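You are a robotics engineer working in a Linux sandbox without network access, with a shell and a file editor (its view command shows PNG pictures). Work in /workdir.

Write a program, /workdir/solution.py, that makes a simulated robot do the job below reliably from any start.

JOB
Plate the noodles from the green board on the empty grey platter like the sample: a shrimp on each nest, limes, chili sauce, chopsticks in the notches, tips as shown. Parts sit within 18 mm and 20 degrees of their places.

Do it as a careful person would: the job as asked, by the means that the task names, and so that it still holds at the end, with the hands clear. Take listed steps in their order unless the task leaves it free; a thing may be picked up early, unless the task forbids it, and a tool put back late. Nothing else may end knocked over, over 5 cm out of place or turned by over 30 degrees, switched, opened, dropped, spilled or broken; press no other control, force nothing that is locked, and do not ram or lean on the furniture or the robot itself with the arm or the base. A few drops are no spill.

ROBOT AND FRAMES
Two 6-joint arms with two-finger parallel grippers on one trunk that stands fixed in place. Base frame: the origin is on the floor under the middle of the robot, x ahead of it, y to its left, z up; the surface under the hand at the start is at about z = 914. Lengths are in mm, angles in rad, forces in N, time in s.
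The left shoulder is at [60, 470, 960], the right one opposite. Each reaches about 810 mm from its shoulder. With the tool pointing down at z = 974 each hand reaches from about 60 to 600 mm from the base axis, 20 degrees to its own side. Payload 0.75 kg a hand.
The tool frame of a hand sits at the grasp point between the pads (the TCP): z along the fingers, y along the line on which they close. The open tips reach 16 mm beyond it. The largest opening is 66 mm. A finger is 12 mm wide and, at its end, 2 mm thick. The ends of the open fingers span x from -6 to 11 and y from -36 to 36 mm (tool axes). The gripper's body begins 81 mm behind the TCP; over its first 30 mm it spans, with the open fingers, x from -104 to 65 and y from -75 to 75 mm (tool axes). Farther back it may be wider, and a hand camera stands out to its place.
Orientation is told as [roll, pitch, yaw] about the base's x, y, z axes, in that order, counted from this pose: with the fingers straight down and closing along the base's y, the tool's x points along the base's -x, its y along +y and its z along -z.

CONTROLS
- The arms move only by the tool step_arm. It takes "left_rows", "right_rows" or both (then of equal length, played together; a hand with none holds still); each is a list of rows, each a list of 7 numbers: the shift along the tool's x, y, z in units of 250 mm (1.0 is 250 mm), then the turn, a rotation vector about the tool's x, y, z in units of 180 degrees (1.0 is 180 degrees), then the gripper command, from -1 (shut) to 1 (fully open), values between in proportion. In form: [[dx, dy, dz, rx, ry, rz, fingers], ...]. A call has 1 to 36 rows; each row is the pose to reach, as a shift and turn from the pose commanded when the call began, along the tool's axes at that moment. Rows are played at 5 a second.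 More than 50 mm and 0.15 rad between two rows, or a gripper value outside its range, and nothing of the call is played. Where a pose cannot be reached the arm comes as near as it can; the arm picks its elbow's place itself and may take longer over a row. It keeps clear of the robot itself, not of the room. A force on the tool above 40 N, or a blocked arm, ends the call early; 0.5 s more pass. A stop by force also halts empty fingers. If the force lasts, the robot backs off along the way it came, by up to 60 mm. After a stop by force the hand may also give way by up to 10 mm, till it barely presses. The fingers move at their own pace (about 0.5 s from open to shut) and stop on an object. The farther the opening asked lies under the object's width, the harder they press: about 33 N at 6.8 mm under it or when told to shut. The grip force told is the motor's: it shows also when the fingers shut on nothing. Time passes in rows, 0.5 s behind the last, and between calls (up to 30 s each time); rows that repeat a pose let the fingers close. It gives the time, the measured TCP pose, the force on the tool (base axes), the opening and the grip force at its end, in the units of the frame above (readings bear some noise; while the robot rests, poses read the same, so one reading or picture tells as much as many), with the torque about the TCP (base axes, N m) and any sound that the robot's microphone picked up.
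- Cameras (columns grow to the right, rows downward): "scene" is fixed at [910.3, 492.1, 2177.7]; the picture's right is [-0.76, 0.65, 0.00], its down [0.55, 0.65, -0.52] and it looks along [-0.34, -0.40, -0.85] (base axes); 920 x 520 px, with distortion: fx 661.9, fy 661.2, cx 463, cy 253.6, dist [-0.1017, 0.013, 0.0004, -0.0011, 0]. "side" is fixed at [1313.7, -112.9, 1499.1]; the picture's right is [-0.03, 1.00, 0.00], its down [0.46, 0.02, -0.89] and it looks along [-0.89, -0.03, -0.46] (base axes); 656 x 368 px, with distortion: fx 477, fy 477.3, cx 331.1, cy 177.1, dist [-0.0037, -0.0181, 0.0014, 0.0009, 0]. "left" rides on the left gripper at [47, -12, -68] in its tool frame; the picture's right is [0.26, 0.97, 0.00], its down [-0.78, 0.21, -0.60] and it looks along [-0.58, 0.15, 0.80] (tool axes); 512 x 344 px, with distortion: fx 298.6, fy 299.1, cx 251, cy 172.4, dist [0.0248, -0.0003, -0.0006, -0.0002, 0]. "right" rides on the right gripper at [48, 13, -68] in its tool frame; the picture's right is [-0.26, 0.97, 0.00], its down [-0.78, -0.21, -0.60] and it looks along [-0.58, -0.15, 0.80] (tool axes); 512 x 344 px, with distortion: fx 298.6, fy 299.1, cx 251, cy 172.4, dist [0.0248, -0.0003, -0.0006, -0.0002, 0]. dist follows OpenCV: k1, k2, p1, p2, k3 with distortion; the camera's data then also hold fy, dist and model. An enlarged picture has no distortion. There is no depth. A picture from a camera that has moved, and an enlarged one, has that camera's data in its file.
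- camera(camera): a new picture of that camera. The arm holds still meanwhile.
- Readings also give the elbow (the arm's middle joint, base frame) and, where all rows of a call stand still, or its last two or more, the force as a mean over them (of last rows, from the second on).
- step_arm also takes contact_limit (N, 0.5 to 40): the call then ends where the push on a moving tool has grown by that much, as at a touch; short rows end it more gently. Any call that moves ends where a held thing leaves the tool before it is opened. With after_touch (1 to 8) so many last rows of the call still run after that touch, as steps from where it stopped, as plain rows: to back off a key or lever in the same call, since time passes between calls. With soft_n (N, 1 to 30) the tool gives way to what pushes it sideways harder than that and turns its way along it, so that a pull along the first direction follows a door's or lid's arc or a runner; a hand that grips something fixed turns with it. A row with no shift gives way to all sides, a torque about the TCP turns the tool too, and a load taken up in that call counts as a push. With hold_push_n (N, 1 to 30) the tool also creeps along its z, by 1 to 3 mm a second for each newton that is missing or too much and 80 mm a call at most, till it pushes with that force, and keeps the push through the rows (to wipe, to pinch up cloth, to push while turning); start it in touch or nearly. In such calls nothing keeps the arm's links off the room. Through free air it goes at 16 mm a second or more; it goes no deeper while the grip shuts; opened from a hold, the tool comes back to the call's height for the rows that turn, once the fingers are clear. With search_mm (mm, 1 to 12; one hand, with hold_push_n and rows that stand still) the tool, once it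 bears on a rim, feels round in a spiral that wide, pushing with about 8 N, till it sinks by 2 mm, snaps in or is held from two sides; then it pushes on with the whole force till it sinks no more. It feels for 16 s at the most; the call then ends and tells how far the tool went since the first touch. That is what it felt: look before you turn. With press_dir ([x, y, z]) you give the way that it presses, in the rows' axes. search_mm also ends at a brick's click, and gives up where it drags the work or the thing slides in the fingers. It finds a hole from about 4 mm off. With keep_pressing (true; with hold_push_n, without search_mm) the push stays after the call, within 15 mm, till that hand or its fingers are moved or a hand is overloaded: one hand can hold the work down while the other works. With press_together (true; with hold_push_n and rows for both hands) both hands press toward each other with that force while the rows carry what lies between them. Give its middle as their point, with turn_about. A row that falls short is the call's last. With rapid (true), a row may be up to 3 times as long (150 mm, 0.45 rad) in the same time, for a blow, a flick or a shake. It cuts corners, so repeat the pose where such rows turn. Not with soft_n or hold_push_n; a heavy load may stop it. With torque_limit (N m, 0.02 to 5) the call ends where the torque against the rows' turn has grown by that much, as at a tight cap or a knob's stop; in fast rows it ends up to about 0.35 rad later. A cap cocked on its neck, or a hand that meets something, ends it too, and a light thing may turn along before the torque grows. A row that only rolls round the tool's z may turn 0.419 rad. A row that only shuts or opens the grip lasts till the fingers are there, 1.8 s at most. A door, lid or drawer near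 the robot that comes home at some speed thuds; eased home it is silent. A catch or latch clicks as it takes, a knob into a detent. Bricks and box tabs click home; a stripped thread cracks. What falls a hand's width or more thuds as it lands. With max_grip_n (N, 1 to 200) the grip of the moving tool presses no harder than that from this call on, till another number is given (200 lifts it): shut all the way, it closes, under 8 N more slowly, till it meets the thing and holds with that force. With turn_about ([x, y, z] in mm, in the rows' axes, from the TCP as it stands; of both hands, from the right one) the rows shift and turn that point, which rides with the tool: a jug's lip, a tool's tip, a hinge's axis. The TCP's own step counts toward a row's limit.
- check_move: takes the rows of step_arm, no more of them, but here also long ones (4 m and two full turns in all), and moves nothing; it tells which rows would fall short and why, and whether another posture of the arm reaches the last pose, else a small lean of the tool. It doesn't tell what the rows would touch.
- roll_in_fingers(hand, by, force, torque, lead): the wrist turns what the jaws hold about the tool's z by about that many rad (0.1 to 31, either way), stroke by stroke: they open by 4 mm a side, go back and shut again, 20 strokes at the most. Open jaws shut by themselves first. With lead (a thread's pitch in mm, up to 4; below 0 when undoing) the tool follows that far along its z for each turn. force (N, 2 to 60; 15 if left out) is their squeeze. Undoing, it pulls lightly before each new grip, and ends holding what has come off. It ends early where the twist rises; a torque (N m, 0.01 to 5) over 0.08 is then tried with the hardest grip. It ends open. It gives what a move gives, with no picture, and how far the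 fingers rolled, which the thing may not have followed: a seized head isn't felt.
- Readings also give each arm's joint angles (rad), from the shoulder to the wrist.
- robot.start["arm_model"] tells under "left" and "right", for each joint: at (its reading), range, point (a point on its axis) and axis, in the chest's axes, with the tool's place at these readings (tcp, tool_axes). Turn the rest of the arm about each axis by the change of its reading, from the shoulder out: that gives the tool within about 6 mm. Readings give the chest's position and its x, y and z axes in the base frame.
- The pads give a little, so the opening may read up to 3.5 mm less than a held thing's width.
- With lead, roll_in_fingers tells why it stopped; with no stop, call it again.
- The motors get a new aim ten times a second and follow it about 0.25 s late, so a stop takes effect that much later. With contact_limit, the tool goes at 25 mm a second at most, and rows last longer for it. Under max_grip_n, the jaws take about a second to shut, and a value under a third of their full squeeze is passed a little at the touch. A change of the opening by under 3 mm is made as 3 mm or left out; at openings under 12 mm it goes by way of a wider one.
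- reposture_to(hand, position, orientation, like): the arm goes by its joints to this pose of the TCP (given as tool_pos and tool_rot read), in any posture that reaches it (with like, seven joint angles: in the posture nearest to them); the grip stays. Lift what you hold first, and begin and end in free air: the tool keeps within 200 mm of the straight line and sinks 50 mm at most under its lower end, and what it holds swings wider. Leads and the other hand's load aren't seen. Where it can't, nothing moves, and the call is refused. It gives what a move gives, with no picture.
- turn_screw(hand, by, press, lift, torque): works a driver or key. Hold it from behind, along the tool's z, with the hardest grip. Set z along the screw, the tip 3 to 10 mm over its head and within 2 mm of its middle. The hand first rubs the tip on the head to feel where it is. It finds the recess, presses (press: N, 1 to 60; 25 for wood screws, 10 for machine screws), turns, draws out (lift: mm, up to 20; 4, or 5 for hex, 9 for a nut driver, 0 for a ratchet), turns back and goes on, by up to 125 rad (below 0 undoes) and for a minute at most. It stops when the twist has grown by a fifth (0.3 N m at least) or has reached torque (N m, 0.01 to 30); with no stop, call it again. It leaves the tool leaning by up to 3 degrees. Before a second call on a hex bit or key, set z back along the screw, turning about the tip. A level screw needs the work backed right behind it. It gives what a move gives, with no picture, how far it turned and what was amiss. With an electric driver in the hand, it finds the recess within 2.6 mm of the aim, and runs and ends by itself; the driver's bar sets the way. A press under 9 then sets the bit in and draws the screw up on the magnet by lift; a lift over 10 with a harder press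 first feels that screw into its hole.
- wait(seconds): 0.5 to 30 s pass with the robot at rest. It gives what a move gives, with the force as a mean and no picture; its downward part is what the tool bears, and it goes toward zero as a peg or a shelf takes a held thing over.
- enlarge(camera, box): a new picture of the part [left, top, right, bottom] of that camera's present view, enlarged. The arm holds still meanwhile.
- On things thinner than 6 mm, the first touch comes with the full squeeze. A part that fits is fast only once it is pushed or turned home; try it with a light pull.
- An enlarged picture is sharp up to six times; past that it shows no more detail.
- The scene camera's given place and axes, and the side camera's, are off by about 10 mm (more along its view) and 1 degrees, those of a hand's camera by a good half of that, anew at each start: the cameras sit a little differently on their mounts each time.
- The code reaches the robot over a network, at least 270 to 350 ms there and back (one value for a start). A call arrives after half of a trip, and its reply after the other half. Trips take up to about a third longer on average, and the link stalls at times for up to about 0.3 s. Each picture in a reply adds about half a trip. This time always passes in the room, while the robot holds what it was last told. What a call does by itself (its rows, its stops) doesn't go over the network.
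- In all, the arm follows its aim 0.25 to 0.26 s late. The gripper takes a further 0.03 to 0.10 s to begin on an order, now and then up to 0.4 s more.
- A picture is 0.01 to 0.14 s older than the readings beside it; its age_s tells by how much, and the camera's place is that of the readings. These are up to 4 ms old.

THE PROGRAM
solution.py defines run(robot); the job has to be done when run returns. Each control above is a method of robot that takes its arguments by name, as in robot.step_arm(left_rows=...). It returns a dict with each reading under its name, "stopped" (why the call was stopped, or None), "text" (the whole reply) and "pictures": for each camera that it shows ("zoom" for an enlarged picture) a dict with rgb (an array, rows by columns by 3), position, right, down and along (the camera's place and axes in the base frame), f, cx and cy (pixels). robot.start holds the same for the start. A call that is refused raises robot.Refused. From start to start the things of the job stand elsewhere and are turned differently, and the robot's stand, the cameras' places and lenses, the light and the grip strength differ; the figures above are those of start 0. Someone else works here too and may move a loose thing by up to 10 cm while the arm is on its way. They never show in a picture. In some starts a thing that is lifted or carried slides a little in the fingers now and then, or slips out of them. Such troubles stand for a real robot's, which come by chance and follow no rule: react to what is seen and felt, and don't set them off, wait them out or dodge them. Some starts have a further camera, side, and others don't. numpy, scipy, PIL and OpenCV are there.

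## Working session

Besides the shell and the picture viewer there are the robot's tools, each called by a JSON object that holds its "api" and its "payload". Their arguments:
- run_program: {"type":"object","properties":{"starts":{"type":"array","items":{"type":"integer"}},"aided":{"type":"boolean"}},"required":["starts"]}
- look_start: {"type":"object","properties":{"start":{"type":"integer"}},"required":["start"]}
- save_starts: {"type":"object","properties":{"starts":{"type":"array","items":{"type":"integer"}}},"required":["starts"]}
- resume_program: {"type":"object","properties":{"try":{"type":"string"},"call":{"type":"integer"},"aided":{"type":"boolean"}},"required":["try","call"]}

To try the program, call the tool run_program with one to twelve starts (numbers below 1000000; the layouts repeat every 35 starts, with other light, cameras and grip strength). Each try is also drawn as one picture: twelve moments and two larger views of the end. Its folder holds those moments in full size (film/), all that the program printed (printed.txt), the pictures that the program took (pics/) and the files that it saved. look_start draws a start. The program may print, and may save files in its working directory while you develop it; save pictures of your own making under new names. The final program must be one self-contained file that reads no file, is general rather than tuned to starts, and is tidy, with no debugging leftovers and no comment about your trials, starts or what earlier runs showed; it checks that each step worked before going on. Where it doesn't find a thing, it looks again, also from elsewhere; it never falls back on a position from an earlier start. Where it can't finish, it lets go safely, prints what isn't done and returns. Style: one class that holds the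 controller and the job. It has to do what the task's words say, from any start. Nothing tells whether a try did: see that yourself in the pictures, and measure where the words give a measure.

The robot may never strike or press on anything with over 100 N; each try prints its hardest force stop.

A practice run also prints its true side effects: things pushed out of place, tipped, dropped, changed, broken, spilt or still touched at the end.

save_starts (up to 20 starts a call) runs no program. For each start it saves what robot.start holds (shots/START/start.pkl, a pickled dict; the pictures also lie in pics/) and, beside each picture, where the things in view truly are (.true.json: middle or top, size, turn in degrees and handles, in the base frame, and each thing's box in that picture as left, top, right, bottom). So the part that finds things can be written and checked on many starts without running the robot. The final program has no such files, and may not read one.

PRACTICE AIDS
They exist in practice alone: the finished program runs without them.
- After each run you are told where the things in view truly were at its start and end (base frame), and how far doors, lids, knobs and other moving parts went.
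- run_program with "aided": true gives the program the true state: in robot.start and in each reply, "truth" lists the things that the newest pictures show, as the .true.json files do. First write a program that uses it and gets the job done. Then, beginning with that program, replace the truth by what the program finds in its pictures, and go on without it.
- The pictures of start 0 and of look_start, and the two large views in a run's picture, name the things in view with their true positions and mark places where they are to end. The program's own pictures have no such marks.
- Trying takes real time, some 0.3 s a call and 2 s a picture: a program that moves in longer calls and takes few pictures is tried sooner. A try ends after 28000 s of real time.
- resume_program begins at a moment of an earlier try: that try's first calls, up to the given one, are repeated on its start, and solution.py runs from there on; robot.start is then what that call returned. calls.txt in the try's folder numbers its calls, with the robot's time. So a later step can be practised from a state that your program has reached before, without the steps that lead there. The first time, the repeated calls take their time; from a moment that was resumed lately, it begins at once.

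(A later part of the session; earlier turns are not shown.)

```bash
cd /workdir && cat src/a_base.py
```

```text
"""Plate noodle nests, shrimps, limes, chili sauce and chopsticks like the sample.

The outlines of the platter, the board and the fingers calibrate the cameras and the arms. Then the
program repeats one round until every place is filled: survey the counter, plan a grip for the next
part, check the part with the hand's camera, carry it over (by way of a free spot where one grip or
one arm does not do) and look at the result. Lengths are in mm and angles in rad.
"""
from itertools import product
from types import SimpleNamespace as Record

import cv2
import numpy as np
from scipy.linalg import null_space
from scipy.spatial import ConvexHull
from scipy.spatial.transform import Rotation

# ------------------------------------------------------------------------------------------ geometry
# Poses are 4 x 4 matrices. These helpers also take stacks of them.

X, Y, Z = np.eye(3)
DOWN = np.diag([-1.0, 1.0, -1.0])


def turn(vector):
    vector = np.asarray(vector, float)
    return Rotation.from_rotvec(vector.reshape(-1, 3)).as_matrix().reshape(*vector.shape, 3)


def about(axis, angle):
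    return turn(np.multiply.outer(angle, axis))


def pose(rotation=np.eye(3), position=np.zeros(3)):
    result = np.zeros(np.broadcast_shapes(np.shape(rotation)[:-2], np.shape(position)[:-1]) + (4, 4))
    result[..., :3, :3], result[..., :3, 3], result[..., 3, 3] = rotation, position, 1
    return result


def inverse(frame):
    back = frame[..., :3, :3].swapaxes(-1, -2)
    return pose(back, -(back @ frame[..., :3, 3:])[..., 0])


def transform(frame, points):
    return points @ frame[..., :3, :3].swapaxes(-1, -2) + frame[..., None, :3, 3]


def twist(step):
    """The pose that six numbers give: a shift and a rotation vector."""
    return pose(turn(step[..., 3:]), step[..., :3])


def difference(start, end):
    """The twist that leads from one pose to another, in the axes of the first."""
    change = inverse(start) @ end
    vectors = Rotation.from_matrix(change[..., :3, :3].reshape(-1, 3, 3)).as_rotvec()
    return np.concatenate([change[..., :3, 3], vectors.reshape(*change.shape[:-2], 3)], -1)


def shifted(frame, shift):
    return pose(frame[..., :3, :3], frame[..., :3, 3] + shift)


def heading(frame):
    return np.arctan2(frame[..., 1, 0] - frame[..., 0, 1], frame[..., 0, 0] + frame[..., 1, 1])


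def lean(frame):
    return np.arccos(np.clip(frame[..., 2, 2], -1, 1))


def wrapped(angle):
    return (angle + np.pi) % (2 * np.pi) - np.pi


def grid(*axes):
    return np.stack(np.meshgrid(*axes, indexing='ij'), -1).reshape(-1, len(axes)).astype(float)


def unit(vectors):
    return vectors / np.linalg.norm(vectors, axis=-1, keepdims=True)


def lookup(image, pixels, mode=cv2.INTER_LINEAR):
    """The image's values at an array of (column, row) pairs."""
    flat = np.atleast_2d(pixels.reshape(-1, *pixels.shape[-2:])).astype(np.float32)
    values = cv2.remap(image, flat, None, mode, borderMode=cv2.BORDER_REPLICATE)
    return values.reshape(pixels.shape[:-1] + image.shape[2:])


# ------------------------------------------------------------------------------------------ the arms

SIDE = {'left': -1, 'right': 1}
UPPER_ARM, FOREARM, HAND = np.array([60.0, 0.0, 300.0]), 300.0, 199.7
JOINT_RANGE = np.array([[-2.0, -1.7, 0.46, -2.0, 0.2, -2.9], [2.0, 1.15, 3.0, 2.0, 2.1, 2.9]])  # for grips
JOINT_STOPS = np.array([[-3.0, -1.78, 0.3, -3.0, 0.1, -3.02], [3.0, 1.2, 3.08, 3.0, 2.17, 3.02]])  # for the way there
STRETCH = 601.0  # farthest that the wrist is taken from the shoulder


def shoulder(hand):
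    return np.array([60.0, -470.0 * SIDE[hand], 960.0])


def tool_of(hand, joints):
    """Forward kinematics. All joints turn about +z or +y here, on both arms."""
    frame = pose(position=shoulder(hand))
    links = (0 * Z, 0 * Z, UPPER_ARM, FOREARM * Z, 0 * Z, 0 * Z)
    for k, (axis, link) in enumerate(zip((Z, Y, Y, Z, Y, Z), links)):
        frame = frame @ pose(about(axis, joints[..., k]), link)
    return frame @ pose(position=HAND * Z)


def wrist_of(hand, tool):
    return tool[..., :3, 3] - HAND * tool[..., :3, 2] - shoulder(hand)


def joints_of(hand, tool):
    """Inverse kinematics, elbow up."""
    wrist, upper = wrist_of(hand, tool), np.linalg.norm(UPPER_ARM)
    span = np.clip(np.linalg.norm(wrist, axis=-1), 20, upper + FOREARM - 0.01)
    bearing = np.arctan2(wrist[..., 1], wrist[..., 0])
    rise = np.arctan2(wrist[..., 2], np.hypot(wrist[..., 0], wrist[..., 1]))
    rise = rise + np.arccos((upper ** 2 + span ** 2 - FOREARM ** 2) / (2 * upper * span))
    bend = np.arccos((span ** 2 - upper ** 2 - FOREARM ** 2) / (2 * upper * FOREARM))
    lift, pitch = np.arctan2(UPPER_ARM[2], UPPER_ARM[0]) - rise, np.pi / 2 - rise + bend
    rest = about(Y, -pitch) @ about(Z, -bearing) @ tool[..., :3, :3]
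    return np.stack([bearing, lift, pitch - lift, np.arctan2(rest[..., 1, 2], rest[..., 0, 2]), lean(rest),
                     np.arctan2(rest[..., 2, 1], -rest[..., 2, 0])], -1)


def slack(hand, joints):
    """How far each joint sags under the arm's weight, and how far friction holds it off that place."""
    out = np.hypot(*wrist_of(hand, tool_of(hand, joints))[:2]) / 1000 - 0.5
    return (np.radians([0, 1.25 + 2.52 * out, 0.48, 0, 0.06, 0]),
            np.radians([0.14, max(0.83 + 1.81 * out, 0.2), 0.35, 0.11, 0.15, 0.15]))


def in_rows(hand, start, end):
    """The way between two sets of joint angles, in steps that are short enough for a row."""
    for count in range(1, 200):
        joints = np.linspace(start, end, count + 1)
        steps = difference(tool_of(hand, joints[:-1]), tool_of(hand, joints[1:]))
        if (np.linalg.norm(steps.reshape(-1, 2, 3), axis=2) < (47, 0.14)).all():
            break
    return joints[1:]


# ------------------------------------------------------------------------------------------ shapes


def solid(pieces, spacing, part=lambda points, normals: np.zeros(len(points), int)):
    """A shape made of convex pieces, with evenly spread points on its surface, each in a part of it."""
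    hulls, rng, samples = [ConvexHull(piece) for piece in pieces], np.random.default_rng(0), []
    for hull in hulls:
        corners = hull.points[hull.simplices]
        areas = np.linalg.norm(np.cross(corners[:, 1] - corners[:, 0], corners[:, 2] - corners[:, 0]), axis=1)
        faces = rng.choice(len(areas), int(20 * hull.area / spacing ** 2) + 1, p=areas / areas.sum())
        points = np.einsum('nk,nkd->nd', rng.dirichlet(np.ones(3), len(faces)), corners[faces])
        depth = np.min([(points @ other.equations[:, :3].T + other.equations[:, 3]).max(1) for other in hulls], 0)
        samples.append(np.c_[points, hull.equations[faces, :3]][depth > -0.1])
    samples = np.vstack(samples)
    cells = np.c_[np.round(samples[:, :3] / spacing), np.round(samples[:, 3:] * 0.75)]
    _, cell, counts = np.unique(cells, axis=0, return_inverse=True, return_counts=True)
    means = np.stack([np.bincount(cell.ravel(), column) for column in samples.T], 1) / counts[:, None]
    points, normals = means[counts > 2, :3], unit(means[counts > 2, 3:])
    corners = np.vstack([hull.points[hull.vertices] for hull in hulls])
    corners = corners[np.unique(np.round(corners / spacing * 1.5), axis=0, return_index=True)[1]]
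    return Record(pieces=pieces, planes=[hull.equations for hull in hulls], points=points, normals=normals,
                  areas=counts[counts > 2] * spacing ** 2 / 20, parts=part(points, normals),
                  skin=np.vstack([points, corners]))


def lathe(radii, heights):
    angles = np.linspace(0, 2 * np.pi, 28, endpoint=False)
    return np.vstack([np.c_[r * np.cos(angles), r * np.sin(angles), 0 * angles + z] for r, z in zip(radii, heights)])


def ball(x, y, z, radius):
    return lathe(radius * np.sin(np.linspace(0.2, 2.94, 8)), radius * np.cos(np.linspace(0.2, 2.94, 8)))[::2] + (x, y, z)


def lime_shape():
    """A 60 degree wedge that lies on a cut face, with its edge along x and its skin toward +y."""
    along, across = grid(np.linspace(0, np.pi, 17), np.linspace(0, np.pi / 3, 6)).T
    points = np.c_[27 * np.cos(along), 24.4 * np.sin(along) * np.cos(across), 24.4 * np.sin(along) * np.sin(across)]
    return solid([points - (0, 12.3, 10.4)], 3.5, lambda points, normals: (normals[:, 1] > 0.05).astype(int))


def shrimp_shape():
    """A curl that is open toward -y, with its head at +x."""
    joints = [ball(*row) for row in ((15.5, 2.3, 1, 8), (9.6, 8.8, 1, 8.8), (1.3, 12, 1, 8.7), (-8.7, 9.8, 0.8, 7.7),
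                                     (-14.2, 3.3, 0.5, 7.2), (-16, -4, 0.5, 5.5), (-14.2, -12.4, 0.5, 3.8))]
    tail = np.vstack([ball(-12.7, -14, 0.7, 4.7), ball(-11.4, -19.6, 0.7, 3.3), ball(-6.4, -12.2, 1, 2.4)])
    return solid([np.vstack(pair) for pair in zip(joints, joints[1:])] + [tail], 3.5,
                 lambda points, normals: (points[:, 1] < -11).astype(int))


def stick_shape():
    """A square chopstick along y, with its bare tip at +y."""
    lengths = np.linspace(-110, 110, 23)
    halves = np.interp(lengths, (-110, 60, 110), (4.1, 3.3, 2.4))
    return solid([np.vstack([grid((-h, h), (y,), (-h, h)) for y, h in zip(lengths, halves)])], 4,
                 lambda points, normals: (points[:, 1] > 60).astype(int))


def board_shape():
    rounding = ball(0, 0, 0, 3.5)
    return solid([np.vstack([rounding + corner for corner in grid((-167, 167), (-121.7, 121.7), (3.5, 6.5))])], 40)


COUNTER = 914.0
FINGER = np.vstack([grid((-2.1, 7.8), (0, 1.8), (16,)), grid((-25, 24), (6.3,), (-48,)), grid((-13, 20.6), (29.8,), (-48,))])
FINGERS = {side: solid([FINGER * (1, side, 1)], 5) for side in (1, -1)}
TRAYS = {'platter': solid([grid((-160.2, 160.2), (-85, 85), (16.8, 17))], 40), 'board': board_shape()}
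TRAY_SIZE = {'platter': (320, 170), 'board': (340, 250)}
PLATTER_FLOOR, PLATTER_RIM, BOARD_TOP, NOTCHES = 6.0, 18.0, 10.0, (108.0, 134.0)

# Each kind of part: its number, its shape about its middle, half its height, whether it is round, and for
# each part of its surface how well each colour speaks for it.
KINDS = {
    'nest': Record(count=3, half=15, round=True, looks=[{'nest': 1, 'shrimp': 0.35, 'flesh': 0.3}],
                   shape=solid([lathe((24.3, 27.9, 28.7, 28.3, 26, 23.9), (-15, -11, -4, 4, 11, 15))], 5)),
    'shrimp': Record(count=3, half=7, round=False, shape=shrimp_shape(),
                     looks=[{'shrimp': 1, 'red': 0.5, 'nest': 0.15}, {'red': 2, 'shrimp': 0.2}]),
    'lime': Record(count=2, half=10.4, round=False, shape=lime_shape(),
                   looks=[{'flesh': 1, 'skin': 0.5}, {'skin': 1, 'flesh': 0.55}]),
    'dish': Record(count=1, half=11, round=True, looks=[{'blue': 1, 'red': 0.3}, {'red': 1, 'blue': 0.8}],
                   shape=solid([lathe((20.6, 24.8, 25.6, 26.5), (-11, -8, -1, 11))], 5,
                               lambda points, normals: (normals[:, 2] > 0.9).astype(int))),
    'stick': Record(count=2, half=4, round=False, shape=stick_shape(),
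                    looks=[{'red': 1, 'shrimp': 0.2}, {'shrimp': 0.9, 'nest': 0.7, 'counter': 0.4}]),
}
for _name, _kind in KINDS.items():
    _kind.play = np.array([5, 5, 0, 0.05, 0, 0.04] if _name == 'stick' else [5, 5, 0, 0.25, 0.25, 0.3])
    _kind.doubt = np.array([2, 3, 2, 0.025, 0.005, 0.025] if _name == 'stick' else [2, 2, 2, 0.09, 0.09, 0.09])

# ------------------------------------------------------------------------------------------ pictures

# A pixel's features are log(R/G), log(G/B) and log(G), all relative to the counter's, and the log of its
# texture. Each colour is a sum of Gaussians: weight, means, deviations, correlation of the first two.
COLOURS = (
    ('counter', 2.28, (0.00, 0.00, 0.00, -4.46), (0.013, 0.026, 0.10, 0.32), 0.56),
    ('counter', 0.69, (-0.01, -0.05, -0.01, -3.91), (0.035, 0.076, 0.21, 0.72), 0.91),
    ('counter', 0.80, (0.07, 0.05, -0.35, -4.10), (0.060, 0.080, 0.35, 0.50), 0.60),
    ('board', 1.97, (-0.40, -0.16, -0.54, -3.86), (0.031, 0.031, 0.16, 0.47), 0.00),
    ('board', 0.30, (-0.38, -0.14, -0.90, -3.50), (0.070, 0.060, 0.30, 0.70), 0.00),
    ('platter', 1.43, (-0.19, -0.38, -0.20, -4.31), (0.011, 0.021, 0.14, 0.35), 0.31),
    ('platter', 0.57, (-0.18, -0.36, -0.49, -3.33), (0.020, 0.044, 0.27, 0.70), 0.71),
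    ('robot', 0.99, (-0.08, -0.21, -1.52, -3.36), (0.047, 0.082, 0.27, 0.62), 0.75),
    ('nest', 0.72, (0.02, 0.31, -0.07, -2.59), (0.038, 0.136, 0.19, 0.52), 0.70),
    ('nest', 0.27, (0.00, 0.33, -0.35, -1.75), (0.100, 0.200, 0.31, 0.47), 0.50),
    ('shrimp', 0.53, (0.07, 0.12, 0.05, -2.14), (0.053, 0.073, 0.17, 0.52), 0.70),
    ('shrimp', 0.46, (0.18, 0.20, -0.46, -1.45), (0.120, 0.137, 0.32, 0.42), 0.71),
    ('skin', 0.50, (-0.57, 0.72, -0.36, -2.38), (0.071, 0.190, 0.23, 0.66), -0.37),
    ('flesh', 0.50, (-0.27, 0.29, -0.03, -2.69), (0.064, 0.179, 0.22, 0.94), -0.07),
    ('blue', 0.22, (-0.31, -0.48, -0.50, -1.17), (0.096, 0.090, 0.27, 0.47), 0.39),
    ('blue', 0.28, (-0.57, -0.48, -0.73, -2.49), (0.156, 0.062, 0.21, 0.80), 0.49),
    ('red', 0.71, (0.50, -0.11, -0.68, -1.46), (0.185, 0.166, 0.29, 0.76), 0.41),
    ('red', 0.29, (0.81, -0.15, -1.41, -0.88), (0.163, 0.089, 0.36, 0.59), 0.34),
)
SURFACES = {'counter': (0, 0, 0), 'board': (-0.40, -0.16, -0.52), 'platter': (-0.19, -0.38, -0.22)}
NEUTRAL = 0.4  # evidence that speaks neither for a part nor against it


def rays_of(view, pixels):
    return np.concatenate([(pixels - view.centre) / view.f, np.ones_like(pixels[..., :1])], -1)


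def project(view, points):
    """Pixels of points that are given in the camera's frame."""
    return points[..., :2] / np.maximum(points[..., 2:], 1e-3) * view.f + view.centre


def white_balance(features, white):
    """The counter's colour: the offset that best explains these pixels as counter, board or platter."""
    offsets = features[:, None, :3] - np.array(list(SURFACES.values()))
    for width in (0.12, 0.08, 0.05, 0.04, 0.03, 0.03):
        weights = np.exp(-0.5 * (((offsets - white) / (width, width, 0.3)) ** 2).sum(-1))
        white = (np.einsum('nk,nkc->c', weights, offsets) + 5 * white) / (weights.sum() + 5)
    return white


def develop(picture, white):
    """A picture without distortion, with its features and the chance of each colour at each pixel."""
    rgb, f, centre = picture['rgb'], picture['f'], np.array([picture['cx'], picture['cy']])
    height, width = rgb.shape[:2]
    lens, ideal = ([[f, 0, centre[0]], [0, fy, centre[1]], [0, 0, 1]] for fy in (picture.get('fy', f), f))
    source = cv2.initUndistortRectifyMap(np.array(lens), np.array(picture.get('dist', [0.0] * 5)), None,
                                         np.array(ideal), (width, height), cv2.CV_32FC2)[0]
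    axes = Rotation.from_matrix(np.array([picture[name] for name in ('right', 'down', 'along')]).T).as_matrix()
    view = Record(f=f, centre=centre, told=pose(axes, picture['position']),
                  hidden=((source < 2) | (source > (width - 3, height - 3))).any(-1))
    logs = np.log(cv2.GaussianBlur(lookup(rgb.astype(np.float32), source), (0, 0), 0.9) + 6)
    colour = np.dstack([logs[..., 0] - logs[..., 1], logs[..., 1] - logs[..., 2], logs[..., 1]])
    rays = rays_of(view, np.indices((width, height)).T.astype(np.float32)) @ axes.T
    depth = (view.told[2, 3] - COUNTER - 10) / np.maximum(-rays[..., 2], 0.1)
    spots = view.told[:2, 3] + rays[::8, ::8, :2] * depth[::8, ::8, None]
    view.white = white_balance(colour[::8, ::8][(np.abs(spots - (450, 150)) < (170, 650)).all(-1)], white)
    colour -= view.white.astype(np.float32)
    slope = sum(gain * cv2.Sobel(colour[..., k], -1, d, 1 - d, scale=1 / 8) ** 2
                for k, gain in ((0, 9), (2, 1)) for d in (0, 1))
    texture = np.log(cv2.medianBlur(np.sqrt(slope), 5) * np.sqrt(f / depth).astype(np.float32) + 0.004)
    channels, view.chance = [*cv2.split(colour), texture], {}
    for name, weight, means, deviations, link in COLOURS:
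        a, b, light, rough = ((channel - m) / d for channel, m, d in zip(channels, means, deviations))
        distance = (a - link * b) ** 2 / (1 - link ** 2) + b * b + light * light + rough * rough
        peak = float(weight / np.prod(deviations) / np.sqrt(1 - link ** 2))
        view.chance[name] = view.chance.get(name, 0) + peak * np.exp(-0.5 * np.minimum(distance, 80))
    total = sum(view.chance.values()) + 0.003
    view.chance = {name: density / total for name, density in view.chance.items()}
    view.colour = colour * np.array([1, 1, 0.5], np.float32)
    return view


def silhouette(view, shape, placed, margin=0):
    """The pixels that a shape covers; placed is its pose in the camera's frame."""
    mask = np.zeros(view.hidden.shape, np.uint8)
    for piece in shape.pieces:
        points = transform(placed, piece)
        if (points[:, 2] > 8).sum() > 2:
            hull = cv2.convexHull(np.round(8 * project(view, points[points[:, 2] > 8])).astype(np.int32))
            cv2.fillConvexPoly(mask, hull, 1, shift=3)
            if margin:
                cv2.polylines(mask, [hull], True, 1, 2 * margin, shift=3)
    return mask > 0


def outline(view, shape, placed, hidden, spacing):
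    """Points along the visible outline of a shape, in its own frame, and their outward normals in the picture."""
    eye, points, normals = inverse(placed)[:3, 3], [], []
    for piece, planes in zip(shape.pieces, shape.planes):
        axis, rays = -planes[np.argmax(planes @ np.append(eye, 1)), :3], piece - eye
        flat = rays @ null_space([axis]) / np.maximum(rays @ axis, 1e-3)[:, None]
        corners = piece[cv2.convexHull(flat.astype(np.float32), returnPoints=False)[:, 0]]
        sides = np.roll(corners, -1, 0) - corners
        across = np.cross(sides, unit(corners + sides / 2 - eye))
        ends = np.append(0, np.cumsum(np.linalg.norm(across, axis=1)))
        side, share = np.divmod(np.interp(np.arange(spacing / 2, ends[-1], spacing), ends, np.arange(len(ends))), 1)
        side = side.astype(int)
        points.append(corners[side] + share[:, None] * sides[side])
        normals.append(across[side] * np.sign((across[side] * (points[-1] - piece.mean(0))).sum(1))[:, None])
    points, normals = np.vstack(points), unit(np.vstack(normals) @ placed[:2, :3].T)
    seen = transform(placed, points)
    if len(shape.pieces) > 1:
        hidden = hidden | silhouette(view, shape, placed)
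    covered = lookup(hidden.view(np.uint8), project(view, seen) + 2 * normals, cv2.INTER_NEAREST)
    keep = (seen[:, 2] > 10) & (covered == 0)
    return points[keep], normals[keep]


def find_edges(view, evidence, pixels, normals, reach, band):
    """Along each normal, the offset to the colour step where the evidence ends, and how clear that is (0 to 1)."""
    offsets = np.arange(-reach - band - 2, reach + band + 3)
    lines, at = pixels[:, None] + offsets[:, None] * normals[:, None], np.arange(band + 2, len(offsets) - band - 2)
    colour, sums = lookup(view.colour, lines), np.cumsum(lookup(evidence, lines), 1)
    step = np.linalg.norm(colour[:, at + 1] + colour[:, at + 2] - colour[:, at - 1] - colour[:, at - 2], axis=2) / 2
    ending = (sums[:, at - 2] - sums[:, at - 2 - band] - sums[:, at + 1 + band] + sums[:, at + 1]) / band
    peak = np.pad((step[:, 1:-1] >= step[:, :-2]) & (step[:, 1:-1] > step[:, 2:]), ((0, 0), (1, 1)))
    peak &= lookup(view.hidden.view(np.uint8), lines[:, at], cv2.INTER_NEAREST) == 0
    clear = peak * np.minimum(step / 0.15, 1) * np.clip(1.5 * ending, 0.1, 1)
    best = ((clear + 0.2 * peak * step) * np.exp(-(offsets[at] / reach) ** 2)).argmax(1).clip(1, len(at) - 2)
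    before, top, after = (step[np.arange(len(best)), best + k] for k in (-1, 0, 1))
    fine = np.clip(0.5 * (before - after) / np.minimum(before - 2 * top + after, -1e-6), -1, 1)
    return offsets[at][best] + fine, clear[np.arange(len(best)), best]


def fit_outlines(sights, mean, spread, reaches):
    """Update a Gaussian estimate so that shapes lie on their outlines in pictures. Gives its new mean and covariance.

    A sight has a view, a shape, its evidence picture, a mask of what hides it, a spacing, and place: the shape's
    pose in the camera's frame for a state. It gets share: how much of its outline was found (nan if none is in view).
    """
    state, prior = mean.copy(), np.linalg.inv(spread)
    slopes = [difference(sight.place(mean), sight.place(mean + 1e-5 * np.eye(len(mean)))) / 1e-5 for sight in sights]
    for reach in reaches:
        information, pull = prior.copy(), prior @ (mean - state)
        for sight, slope in zip(sights, slopes):
            view, placed, sight.share = sight.view, sight.place(state), np.nan
            points, normals = outline(view, sight.shape, placed, sight.hidden, sight.spacing)
            if len(points) < 8:
                continue
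            seen = transform(placed, points)
            scale = view.f / seen[:, 2]
            pixel_reach = int(np.clip(reach * np.median(scale), 3, 90))
            offsets, clear = find_edges(view, sight.evidence, project(view, seen), normals, pixel_reach,
                                        int(np.clip(2 * np.median(scale), 2, 6)))
            push = np.c_[normals, -(normals * seen[:, :2]).sum(1) / seen[:, 2]] @ placed[:3, :3] * scale[:, None]
            jacobian = np.c_[push, np.cross(points, push)] @ slope.T
            noise = max(pixel_reach / 3, 0.9)
            weights = clear / (1 + (offsets / noise) ** 2)
            sight.share = np.mean(weights > 0.25)
            sight.debug = points, normals, offsets / scale, clear
            weights = weights / noise ** 2 / max(3, len(points) / 25)
            information += jacobian.T @ (weights[:, None] * jacobian)
            pull += jacobian.T @ (weights * offsets)
        state += np.linalg.solve(information, pull)
    return state, np.linalg.inv(information)


def evidence_for(view, kind, hidden):
    """One picture for each part of the kind's surface."""
    layers = np.dstack([sum(gain * view.chance[name] for name, gain in look.items()) for look in KINDS[kind].looks])
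    layers[hidden] = NEUTRAL
    return layers


def agreement(view, kind, evidence, placed):
    """For poses in the camera's frame: the area (square pixels) that speaks for the part, and its whole area."""
    shape = KINDS[kind].shape
    seen = transform(placed.astype(np.float32), shape.points.astype(np.float32))
    facing = -np.einsum('...d,...d', seen, shape.normals @ placed[..., :3, :3].swapaxes(-1, -2))
    areas = np.maximum(facing, 0) * shape.areas * view.f ** 2 / np.maximum(seen[..., 2], 50) ** 3
    found = lookup(evidence, project(view, seen))[..., np.arange(len(shape.parts)), shape.parts]
    return (areas * (found - NEUTRAL)).sum(-1), areas.sum(-1)


def climb(judge, starts, spread, rounds, rng):
    """Random search from each start. judge gives corrected poses and their values."""
    best, top = judge(starts)
    for k in range(rounds):
        steps = rng.normal(size=(len(best), 40, 6)) * rng.uniform(0, 1.4, (len(best), 40, 6)) * spread * 0.78 ** k
        tried, values = judge(pose(best[:, None, :3, :3] @ turn(steps[..., 3:]), best[:, None, :3, 3] + steps[..., :3]))
        rows, winners = np.arange(len(best)), values.argmax(1)
        better = values[rows, winners] > top
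        best[better], top[better] = tried[rows, winners][better], values[rows, winners][better]
    return best[top.argmax()], top.max()


# ------------------------------------------------------------------------------------------ the counter from above

MAP_ORIGIN, MAP_SIZE = np.array([220.0, -480.0]), (500, 1180)  # one pixel is one mm
SURROUNDINGS = 120.0  # height allowed for the sample, the stove and what else stands round the work


def relief(name):
    """Heights of a tray over the counter, in a picture about its middle with two pixels to the mm."""
    u, v = np.meshgrid(np.arange(-360, 361) / 2, np.arange(-270, 271) / 2)
    length, width = TRAY_SIZE[name]
    if name == 'board':
        rests = (np.abs(np.abs(u + 40) - 65) < 6) & (np.abs(v + 73) < 37)
        heights = np.where(rests, BOARD_TOP + 14, BOARD_TOP)
    else:
        notch = np.clip(PLATTER_RIM + 2 * (np.abs(u[..., None] - NOTCHES).min(-1) - 6.5), PLATTER_RIM - 4, PLATTER_RIM)
        heights = np.where((np.abs(u) < length / 2 - 6) & (np.abs(v) < width / 2 - 6), PLATTER_FLOOR, notch)
    return np.where((np.abs(u) <= length / 2) & (np.abs(v) <= width / 2), heights, 0).astype(np.float32)


RELIEFS = {name: relief(name) for name in TRAYS}


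def height_at(heights, points):
    return lookup(heights, points[..., :2] - MAP_ORIGIN, cv2.INTER_NEAREST)


def lowered(shape, poses, heights):
    """The poses moved up or down until the shape just touches the ground."""
    points = transform(poses, shape.skin)
    return shifted(poses, (height_at(heights, points) - points[..., 2]).max(-1)[..., None] * Z)


def with_things(heights, things, margin=0):
    """The height map with these things standing on it, each wider by a margin."""
    pieces = [transform(thing.pose, piece) for thing in things for piece in KINDS[thing.kind].shape.pieces]
    tops = np.zeros_like(heights)
    for points in sorted(pieces, key=lambda points: points[:, 2].max()):
        hull, top = cv2.convexHull(np.round(points[:, :2] - MAP_ORIGIN).astype(np.int32)), float(points[:, 2].max())
        cv2.polylines(cv2.fillConvexPoly(tops, hull, top), [hull], True, top, max(2 * margin, 1))
    return np.maximum(heights, tops)


def grown(heights, margin):
    """The height map with all that stands out made wider by a margin."""
    square = cv2.dilate(heights, np.ones((margin // 2 * 2 + 1,) * 2, np.uint8))
    return cv2.dilate(square, cv2.getStructuringElement(cv2.MORPH_CROSS, (3, 3)), iterations=margin - margin // 2)


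def from_above(view, image, height, step):
    """A picture laid on the map at a height (one number, or a map with that step)."""
    spots = grid(np.arange(0, MAP_SIZE[1], step), np.arange(0, MAP_SIZE[0], step))[:, ::-1] + MAP_ORIGIN
    spots = spots.reshape(-1, len(range(0, MAP_SIZE[0], step)), 2)
    points = np.dstack([spots, np.broadcast_to(height, spots.shape[:2])])
    return lookup(image, project(view, transform(inverse(view.pose), points))), spots
```

```bash
cd /workdir && cat src/a_grip.py src/c_plan.py src/d_move.py
```

```text
# ------------------------------------------------------------------------------------------ grips and places

OPEN, TIP = 66.0, np.array([2.85, 0.0, 16.0])
FLOOR_GAP = 1.2  # the fingers as modelled touch a surface from this far


def finger_points():
    """Points on the finger on the +y side, with y counted from the face of its tip."""
    sections = []
    for back in (0, 3, 6, 10, 14, 19, 25, 32, 40, 50, 64, 78):
        low, high, inner, outer = (np.interp(back, (0, 64), ends) for ends in ((-2.1, -25), (7.8, 25), (0, 6.3), (1.8, 30)))
        sections.append(grid(np.linspace(low, high, 3), (inner, outer), (16 - back,)))
    return np.vstack(sections)


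FINGER_POINTS = finger_points()
BODY_POINTS = np.vstack([grid((-25, 0, 25), np.linspace(-75, 75, 9), (-76, -100)), grid((45, 65), (-27, -9, 9, 27), (-76, -105)),
                         grid(np.linspace(-120, -40, 5), (-22, 0, 22), (-97, -140))])


def fingers_at(tools, openings, points=FINGER_POINTS):
    """The points of both fingers for stacks of tool poses and openings."""
    aside = tools[..., None, :3, 1] * np.asarray(openings)[..., None, None] / 2
    return np.concatenate([transform(tools, points * (1, side, 1)) + side * aside for side in (1, -1)], -2)


def grip_table(kind, *groups):
    """The ways to hold a part, as tool poses in its frame, from groups of sites, tilts and variants.

    A site is the point between the pads, the bearing of the closing line from y, the width there and a cost. The
    tool tilts about the closing line. A variant is how far the tips reach past the site, how high they stay over
    the part's underside at least, how far the closing line sways from level, and a cost. Angles are in degrees.
    The variants of one grip make a family.
    """
    families = [(*site, flip, tilt, variants) for sites, tilts, variants in groups
                for site, flip, tilt in product(sites, (0, 180), tilts)]
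    rows = np.array([(*family[:-1], *variant, k) for k, family in enumerate(families) for variant in family[-1]])
    bearing, width, site_cost, flip, tilt, depth, least, sway, variant_cost, family = rows[:, 3:].T
    axes = about(Z, np.radians(bearing)) @ about(X, np.radians(sway)) @ about(Y, np.radians(tilt))
    tools = pose(axes @ DOWN @ about(Z, np.radians(flip)), rows[:, :3]) @ pose(position=np.outer(depth, Z) - TIP)
    shape, openings = KINDS[kind].shape, np.minimum(width + 12, OPEN)
    height = fingers_at(tools, openings)[..., 2].min(1) - shape.skin[:, 2].min()
    tools = shifted(tools, np.outer(np.maximum(least - height, 0), Z))
    points = fingers_at(tools, openings, FINGER_POINTS[:42])
    gaps = np.min([(points @ planes[:, :3].T + planes[:, 3]).max(-1) for planes in shape.planes], (0, 2))
    table = dict(tools=tools, widths=width, openings=openings, costs=site_cost + variant_cost, families=family,
                 clears_floor=np.maximum(height, least) > FLOOR_GAP)
    return Record(**{name: column[gaps > 1.5] for name, column in table.items()})


def turn_table(axis, degrees, cost):
    """Turns that a part may be given; cost is that of the largest."""
    angles = np.radians(degrees)
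    return Record(poses=pose(about(axis, angles)), costs=cost * (angles / max(np.abs(angles).max(), 1e-9)) ** 2)


TILTS = range(-48, 49, 8)
GRIPS = {
    'nest': grip_table('nest', ([(0, 0, -2, 0, 57, 0)], TILTS, [(7, 3, 0, 0), (3, 3, 0, 0.6)])),
    'dish': grip_table('dish', ([(0, 0, 1, 0, 51.5, 0)], TILTS, [(7, 3, 0, 0), (3, 3, 0, 0.6)])),
    # A wedge holds only when it is taken at its very bottom: across, with the finger at its skin a little lower
    # than the other, or from end to end, close to its edge.
    'lime': grip_table('lime', ([(0, 1, -15, 0, 21.5, 0)], TILTS,
                                [(0, 1.3, -6, 0), (0, -2, -14, 0.3), (0, 3, -5, 2.5), (0, 5, -4, 5)]),
                       *(([(0, y, -15, 90, 52, 1.5)], tilts, [(0, 1.3, 0, 0), (0, -2, 0, 0.3), (0, 3.5, 0, 1.5)])
                         for y, tilts in ((1.5, TILTS[:3]), (-1.3, TILTS[3:9]), (-4.5, TILTS[9:11]), (-7, TILTS[11:])))),
    'shrimp': grip_table('shrimp', ([(1, 2.8, 1, 88, 45, 0), (1, -0.6, 1, 101, 45.5, 0.1), (3.5, 6, 1, 73, 41, 0.4),
                                     (-1.7, 3.2, 1, 117, 43, 0.4), (0.7, -3.2, 1, 143, 47, 1),
                                     (1.3, 12, 1, 0, 17, 0.5), (-8.7, 9.8, 1, 30, 15.5, 0.8)], TILTS,
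                                    [(5, 2.5, 0, 0), (3, 4, 0, 0.5), (5, 2.5, -6, 0.5), (5, 2.5, 6, 0.5)])),
    'stick': grip_table('stick', ([(0, y, 0, 90, 7.4, cost) for y, cost in ((-10, 0), (-35, 0.5), (15, 0.5), (-55, 1.5))],
                                  TILTS, [(5, -9, 0, 0), (2, -9, 0, 0.2), (2, 1.3, 0, 0.5)])),
}
GRIP_FORCE = {'nest': 4, 'shrimp': 4, 'lime': 6.5, 'dish': 12, 'stick': 25}
NO_TURN, ANY_TURN = turn_table(Z, [0], 0), turn_table(Z, range(-180, 180, 12), 0)
LEEWAY = {'nest': ANY_TURN, 'dish': ANY_TURN, 'shrimp': turn_table(Z, (-7, 0, 7), 0.6), 'lime': turn_table(Z, (-7, 0, 7), 0.6),
          'stick': turn_table(Y, range(-30, 31, 10), 1.5)}

# The sample, in the platter's frame (x toward the notches), in the order of the task: kind, x, y and turn in degrees.
SAMPLE = (*(('nest', x, 35.5, 0) for x in (31, -42.5, -116)), *(('shrimp', x, 36.5, 20) for x in (31, -42.5, -116)),
          ('lime', -40.5, -42, 0), ('lime', -112.5, -42, 0), ('dish', 40, -41, 0), *(('stick', x, -3.5, 0) for x in NOTCHES))

    # -------------------------------------------------------------------------------------- planning

    def obstacles(self, things):
        """Height maps of the trays and these things: with a tight margin, with an easy one, and for travel."""
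        return Record(**{name: with_things(self.wider_ground[margin], things, margin) + np.float32(FLOOR_GAP)
                         for name, margin in (('tight', 2), ('easy', 6), ('far', 14))})

    def strain(self, hand, tools, openings, widths, obstacles):
        """The cost of tool poses: infinite out of reach or in collision, else low where upright and roomy."""
        joints = self.joints_for(hand, tools)
        possible = ((joints > JOINT_RANGE[0]) & (joints < JOINT_RANGE[1])).all(-1) & (lean(tools) > np.pi - 1)
        costs, tools, joints = np.full(possible.shape, np.inf), tools[possible], joints[possible]
        if len(tools):
            openings, widths = (np.broadcast_to(values, possible.shape)[possible] for values in (openings, widths))
            fingers = np.concatenate([fingers_at(tools, openings), fingers_at(tools, widths, FINGER_POINTS[:6])], 1)
            tight, easy, body, far = ((points[..., 2] - height_at(heights, points)).min(-1) for points, heights in (
                (fingers, obstacles.tight), (fingers, obstacles.easy),
                (transform(tools, BODY_POINTS), obstacles.easy), (transform(tools, BODY_POINTS), obstacles.far)))
            cost = ((np.pi - lean(tools)) / 0.6) ** 2 + 4 * np.maximum(0.8 - joints[:, 2], 0) + (joints[:, 5] / 5) ** 2
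            costs[possible] = np.where((tight > 0) & (body > 5), cost + (easy < 0) + (far < 15), np.inf)
        return costs

    def holds(self, hand, kind, placed, turns, obstacles, which=slice(None)):
        """For a part at these poses, each grip's cost and tool pose, with the best of the turns."""
        grips = GRIPS[kind]
        tools = (placed[..., None, :, :] @ turns.poses)[..., None, :, :] @ grips.tools[which]
        costs = self.strain(hand, tools, grips.openings[which], grips.widths[which], obstacles) + turns.costs[:, None]
        return costs.min(-2), np.take_along_axis(tools, costs.argmin(-2)[..., None, :, None, None], -4)[..., 0, :, :, :]

    def pick_costs(self, hand, thing):
        others = self.obstacles([other for other in self.things if other is not thing])
        costs, tools = self.holds(hand, thing.kind, thing.pose, ANY_TURN if KINDS[thing.kind].round else NO_TURN, others)
        for failed in self.failed_grips:
            costs = costs + np.exp(-((difference(failed, tools) / np.repeat((25, 0.25), 3)) ** 2).sum(-1))
        return costs + GRIPS[thing.kind].costs, tools

    def put_costs(self, hand, kind, goal, things):
        return self.holds(hand, kind, goal, LEEWAY[kind], self.obstacles(things))[0]

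    def free_spots(self, kind, others):
        """Poses between the arms at which a part can be set down for a while, and their costs."""
        shape, spots = KINDS[kind].shape, grid(np.arange(300, 561, 15), np.arange(-210, 211, 15), (0,))
        distance = np.max([np.linalg.norm((spots - shoulder(hand))[:, :2], axis=1) for hand in SIDE], 0)
        angles = np.radians([0] if KINDS[kind].round else range(0, 360, 20))
        poses, base = pose(about(Z, angles), spots[:, None]), shape.points[shape.normals[:, 2] < -0.5]
        feet = transform(poses, base[::len(base) // 30])
        level = height_at(self.wider_ground[6], feet).max(-1)
        borne = (height_at(-grown(-self.ground, 6), feet) == level[..., None]).mean(-1)
        free = height_at(with_things(np.zeros_like(self.ground), others, 20), feet).max(-1) == 0
        poses[..., 2, 3] = level - shape.skin[:, 2].min()
        costs = np.where(free & (borne > 0.75) & (feet[..., 0] > 262).all(-1), 4 * (1 - borne) + 0.6 * (level == COUNTER), np.inf)
        order, chosen = np.argsort(costs.min(1) + distance / 40), []
        for k in order[np.isfinite(costs.min(1)[order])]:
            if len(chosen) < 16 and all(np.linalg.norm(spots[k] - spots[other]) > 25 for other in chosen):
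                chosen.append(k)
        usable = np.isfinite(costs[chosen])
        return poses[chosen][usable], costs[chosen][usable]

    def by_spots(self, hand, kind, costs, spots, obstacles):
        """For each spot, the least cost of a move between it and the pose that these grip costs are for."""
        costs = np.where(GRIPS[kind].clears_floor, costs, np.inf)
        order = np.argsort(costs)
        firsts = np.sort(np.unique(GRIPS[kind].families[order], return_index=True)[1])
        which = order[firsts][np.isfinite(costs[order[firsts]])][:30]
        if not len(which) or not len(spots):
            return np.full(len(spots), np.inf)
        turns = ANY_TURN if KINDS[kind].round else NO_TURN
        return (self.holds(hand, kind, spots, turns, obstacles, which)[0] + costs[which]).min(-1)

    def route(self, thing, goal):
        """The best next move toward a goal: straight there, or to a free spot from which another grip gets there."""
        kind, others = thing.kind, [other for other in self.things if other is not thing]
        picks = {hand: self.pick_costs(hand, thing)[0] for hand in SIDE}
        puts = {hand: self.put_costs(hand, kind, goal, others) for hand in SIDE}
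        moves = [Record(cost=(picks[hand] + puts[hand]).min(), hand=hand, goal=goal) for hand in SIDE]
        if min(move.cost for move in moves) > RELAY_COST:
            obstacles = self.obstacles(others)
            spots, costs = self.free_spots(kind, others)
            costs = costs + np.min([self.by_spots(hand, kind, puts[hand] + GRIPS[kind].costs, spots, obstacles)
                                    for hand in SIDE], 0)
            for hand in SIDE if len(spots) else ():
                total = costs + self.by_spots(hand, kind, picks[hand], spots, obstacles)
                moves.append(Record(cost=total.min() + RELAY_COST, hand=hand, goal=spots[total.argmin()]))
        move = min(moves, key=lambda move: move.cost)
        move.thing, move.final = thing, move.goal is goal
        return move

    def choose_grip(self, move, near=None):
        """The best grip for a move, if possible close to a tool pose that was chosen before."""
        thing = move.thing
        costs, tools = self.pick_costs(move.hand, thing)
        costs = costs + self.put_costs(move.hand, thing.kind, move.goal, [t for t in self.things if t is not thing])
        if near is not None:
            costs = costs + np.minimum(2 * np.linalg.norm(difference(near, tools)[:, 3:], axis=1), 1)
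        k, grips = costs.argmin(), GRIPS[thing.kind]
        return Record(tool=tools[k], width=grips.widths[k], opening=grips.openings[k]) if np.isfinite(costs[k]) else None

    def places(self):
        """The sample's places on the empty platter, each with the thing that fills it, if any."""
        places = []
        for kind, x, y, degrees in SAMPLE:
            place = Record(kind=kind, pose=self.tray('platter') @ pose(about(Z, np.radians(degrees)), (x, y, 0)), ready=True)
            if kind == 'shrimp':
                nest = next(other.thing for other in places if np.linalg.norm((other.pose - place.pose)[:2, 3]) < 5)
                place.ready = nest is not None
                place.pose[:2, 3] = nest.pose[:2, 3] if nest else place.pose[:2, 3]
            place.pose = lowered(KINDS[kind].shape, place.pose, self.support(kind) if place.ready else self.ground + 30)
            place.thing = next((thing for thing in self.things if self.fills(thing, place)), None)
            places.append(place)
        return places

    @staticmethod
    def fills(thing, place):
        if thing.kind != place.kind or not place.ready:
            return False
        offset = inverse(place.pose) @ thing.pose
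        if thing.kind == 'stick':
            ends = transform(offset, np.outer((-1, 1), 82 * Y))
            return np.abs(ends[:, 0]).max() < 4 and offset[1, 1] > 0 and abs(offset[1, 3]) < 11
        turned = 0 if KINDS[thing.kind].round else abs(heading(offset))
        return np.linalg.norm(offset[:3, 3]) < 11 and turned < np.radians(14) and lean(offset) < 0.3

    def ease(self, place, things):
        return min((self.put_costs(hand, place.kind, place.pose, things) + GRIPS[place.kind].costs).min() for hand in SIDE)

    def next_move(self, places):
        """Follow the task's order, but put off a place whose part would be badly in the way of a later one."""
        done = [place.thing for place in places if place.thing]
        empty = [place for place in places if not place.thing]
        costs = [self.ease(place, done) for place in empty]
        kinds = list(dict.fromkeys(place.kind for place in empty))
        queue = [place for _, place in sorted(zip(costs, empty), key=lambda pair: (kinds.index(pair[1].kind), -pair[0]))]
        for strict in (True, False):
            for place in queue:
                added = [place] + [other for other in empty if not other.ready and
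                                   np.linalg.norm((other.pose - place.pose)[:2, 3]) < 5]
                if not place.ready or strict and any(
                        self.ease(other, done + added) > cost + 2.5 for other, cost in zip(empty, costs)
                        if 5 < np.linalg.norm((other.pose - place.pose)[:2, 3]) < 170):
                    continue
                loose = [thing for thing in self.things if thing.kind == place.kind and not any(thing is t for t in done)]
                moves = [self.route(thing, place.pose) for thing in loose if self.is_free(place, thing)]
                move = min(moves, key=lambda move: move.cost, default=None)
                if move and np.isfinite(move.cost):
                    return move
        return None

    def is_free(self, place, thing):
        """Whether nothing but this thing lies on a place."""
        points = transform(place.pose, KINDS[place.kind].shape.skin)
        heights = with_things(np.zeros_like(self.ground), [other for other in self.things if other is not thing])
        return (height_at(heights, points) < points[:, 2] + 4).all()

    # -------------------------------------------------------------------------------------- moving

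    def within_reach(self, hand, tools):
        """The poses, drawn toward the shoulder as far as the arm's length asks."""
        wrist = wrist_of(hand, tools) - self.state[SLOT[hand, 'base']]
        room = np.sqrt(STRETCH ** 2 - wrist[..., 2:] ** 2) / np.linalg.norm(wrist[..., :2], axis=-1, keepdims=True)
        return shifted(tools, np.minimum(room - 1, 0) * wrist * (1, 1, 0))

    def play(self, hand, aims, **limits):
        """Command these joint angles, one in each row. Gives whether all were played."""
        for first in range(0, len(aims), 36):
            steps = difference(tool_of(hand, self.aim[hand]), tool_of(hand, np.array(aims[first:first + 36])))
            rows = np.c_[steps / np.repeat((250, np.pi), 3), np.full(len(steps), self.grip[hand])]
            try:
                self.readings = self.robot.step_arm(**{hand + '_rows': rows.tolist()}, **limits)
            except self.robot.Refused:
                return False
            self.aim[hand] = aims[first + len(steps) - 1]
            if self.readings['stopped'] or 'out of reach' in self.readings['text']:
                self.aim[hand], self.unsure[hand] = joints_of(hand, self.read_tool(hand)), 2
                return False
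        return True

    def move(self, hand, waypoints, pace, touching=False):
        """Lead the tool on straight lines through true poses, at a pace in mm a row. Gives whether it was not stopped.

        Each joint's aim is set ahead by its sag and its friction. What is left of an error corrects the next
        aims, unless the move is meant to end in a touch.
        """
        path, aims = [], [self.aim[hand]]
        for start, end in zip([self.tool(hand), *waypoints], waypoints):
            step = difference(start, end)
            count = int(max(np.linalg.norm(step[:3]) / pace, np.linalg.norm(step[3:]) / min(pace / 200, 0.13))) + 1
            path.extend(start @ twist(np.outer(np.arange(1, count + 1) / count, step)))
        joints = joints_of(hand, self.read_tool(hand))
        lead = self.aim[hand] + slack(hand, joints)[0] - joints
        way = np.unwrap([joints, *self.joints_for(hand, self.within_reach(hand, np.array(path)))], axis=0)
        for wanted in way[1:].clip(*JOINT_STOPS):
            sag, band = slack(hand, wanted)
            moving = np.abs(wanted - joints) > 4e-4
            lead = np.where(moving, np.sign(wanted - joints) * band, np.clip(lead, -band, band))
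            joints = np.where(moving, wanted, joints)
            aims.extend(in_rows(hand, aims[-1], joints - sag + lead))
        if not self.play(hand, aims[1:]):
            return False
        if not touching:
            error = joints_of(hand, self.read_tool(hand)) - joints
            self.aim[hand] = self.aim[hand] + (error if self.unsure[hand] else np.clip(0.5 * error, -0.003, 0.003))
            self.unsure[hand] = max(self.unsure[hand] - 1, 0)
        return True

    def miss(self, hand, target):
        """How far the tool is from a target."""
        return np.linalg.norm(self.tool(hand)[:3, 3] - self.within_reach(hand, target)[:3, 3])

    def settle(self, hand, target, pace):
        """Go to the target and correct what is left of an error. Gives whether the tool got there."""
        for attempt in range(3):
            if not self.move(hand, [target], pace) or self.miss(hand, target) > 8:
                return False
            if self.miss(hand, target) < 1.5:
                break
        return self.miss(hand, target) < 3.5

    def set_fingers(self, hand, opening, **limits):
        self.grip[hand] = 2 * opening / OPEN - 1
        self.play(hand, [self.aim[hand]] * 2, **limits)
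        return self.readings[hand + '_gripper_width']

    def headroom(self, hand, tools, heights):
        """How far the hand and its load are above the height map at these poses."""
        opening = max(self.readings[hand + '_gripper_width'], (self.grip[hand] + 1) * OPEN / 2)
        points = [fingers_at(tools, opening), transform(tools, BODY_POINTS)]
        if self.held:
            points.append(transform(tools @ self.held.in_hand, KINDS[self.held.kind].shape.skin))
        points = np.concatenate(points, -2)
        return (points[..., 2] - height_at(heights, points)).min(-1)

    def travel(self, hand, target, pace=36):
        """Rise as far as things on the way ask, swing over by the joints with the load level, and come down.

        Gives whether the tool got there.
        """
        for attempt in range(3):
            start = self.tool(hand)
            ends = joints_of(hand, np.array([start, self.within_reach(hand, target)]))
            swing = np.linalg.norm(target[:3, 3] - start[:3, 3]) / pace + np.abs(ends[1] - ends[0]).max() / 0.2
            arc = tool_of(hand, np.linspace(*ends, int(swing) + 2))
            for _ in range(3 if self.held else 0):
                ups = (arc @ self.held.in_hand)[:, :3, 2]
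                arc[:, :3, :3] = turn(np.cross(ups, unit(np.linspace(ups[0], ups[-1], len(arc))))) @ arc[:, :3, :3]
            needed = arc[:, 2, 3] + np.maximum(10 - self.headroom(hand, arc, self.obstacles(self.things).far), 0)
            arc[:, 2, 3] = (needed - 0.4 * np.linalg.norm(arc[:, None, :2, 3] - arc[:, :2, 3], axis=-1)).max(1)
            easy_start = shifted(start, min(8, arc[0, 2, 3] - start[2, 3]) * Z)
            easy_end = shifted(target, min(10, arc[-1, 2, 3] - target[2, 3]) * Z)
            if self.move(hand, [easy_start, *arc, easy_end, target], pace) and self.miss(hand, target) < 7:
                return True
            if self.held and not self.still_holds(hand):
                break
        return False

    def still_holds(self, hand):
        """Whether the fingers are still as far apart as the held part keeps them."""
        return self.set_fingers(hand, 0) > 0.6 * self.held.width

    def park(self, hand):
        """Take an empty hand out of the scene camera's view and out of the other arm's way."""
        target = pose(about(Z, -0.9 * SIDE[hand]) @ DOWN, (250, -700 * SIDE[hand], 1140))
        if self.miss(hand, target) > 40:
            self.travel(hand, target, 42)
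```

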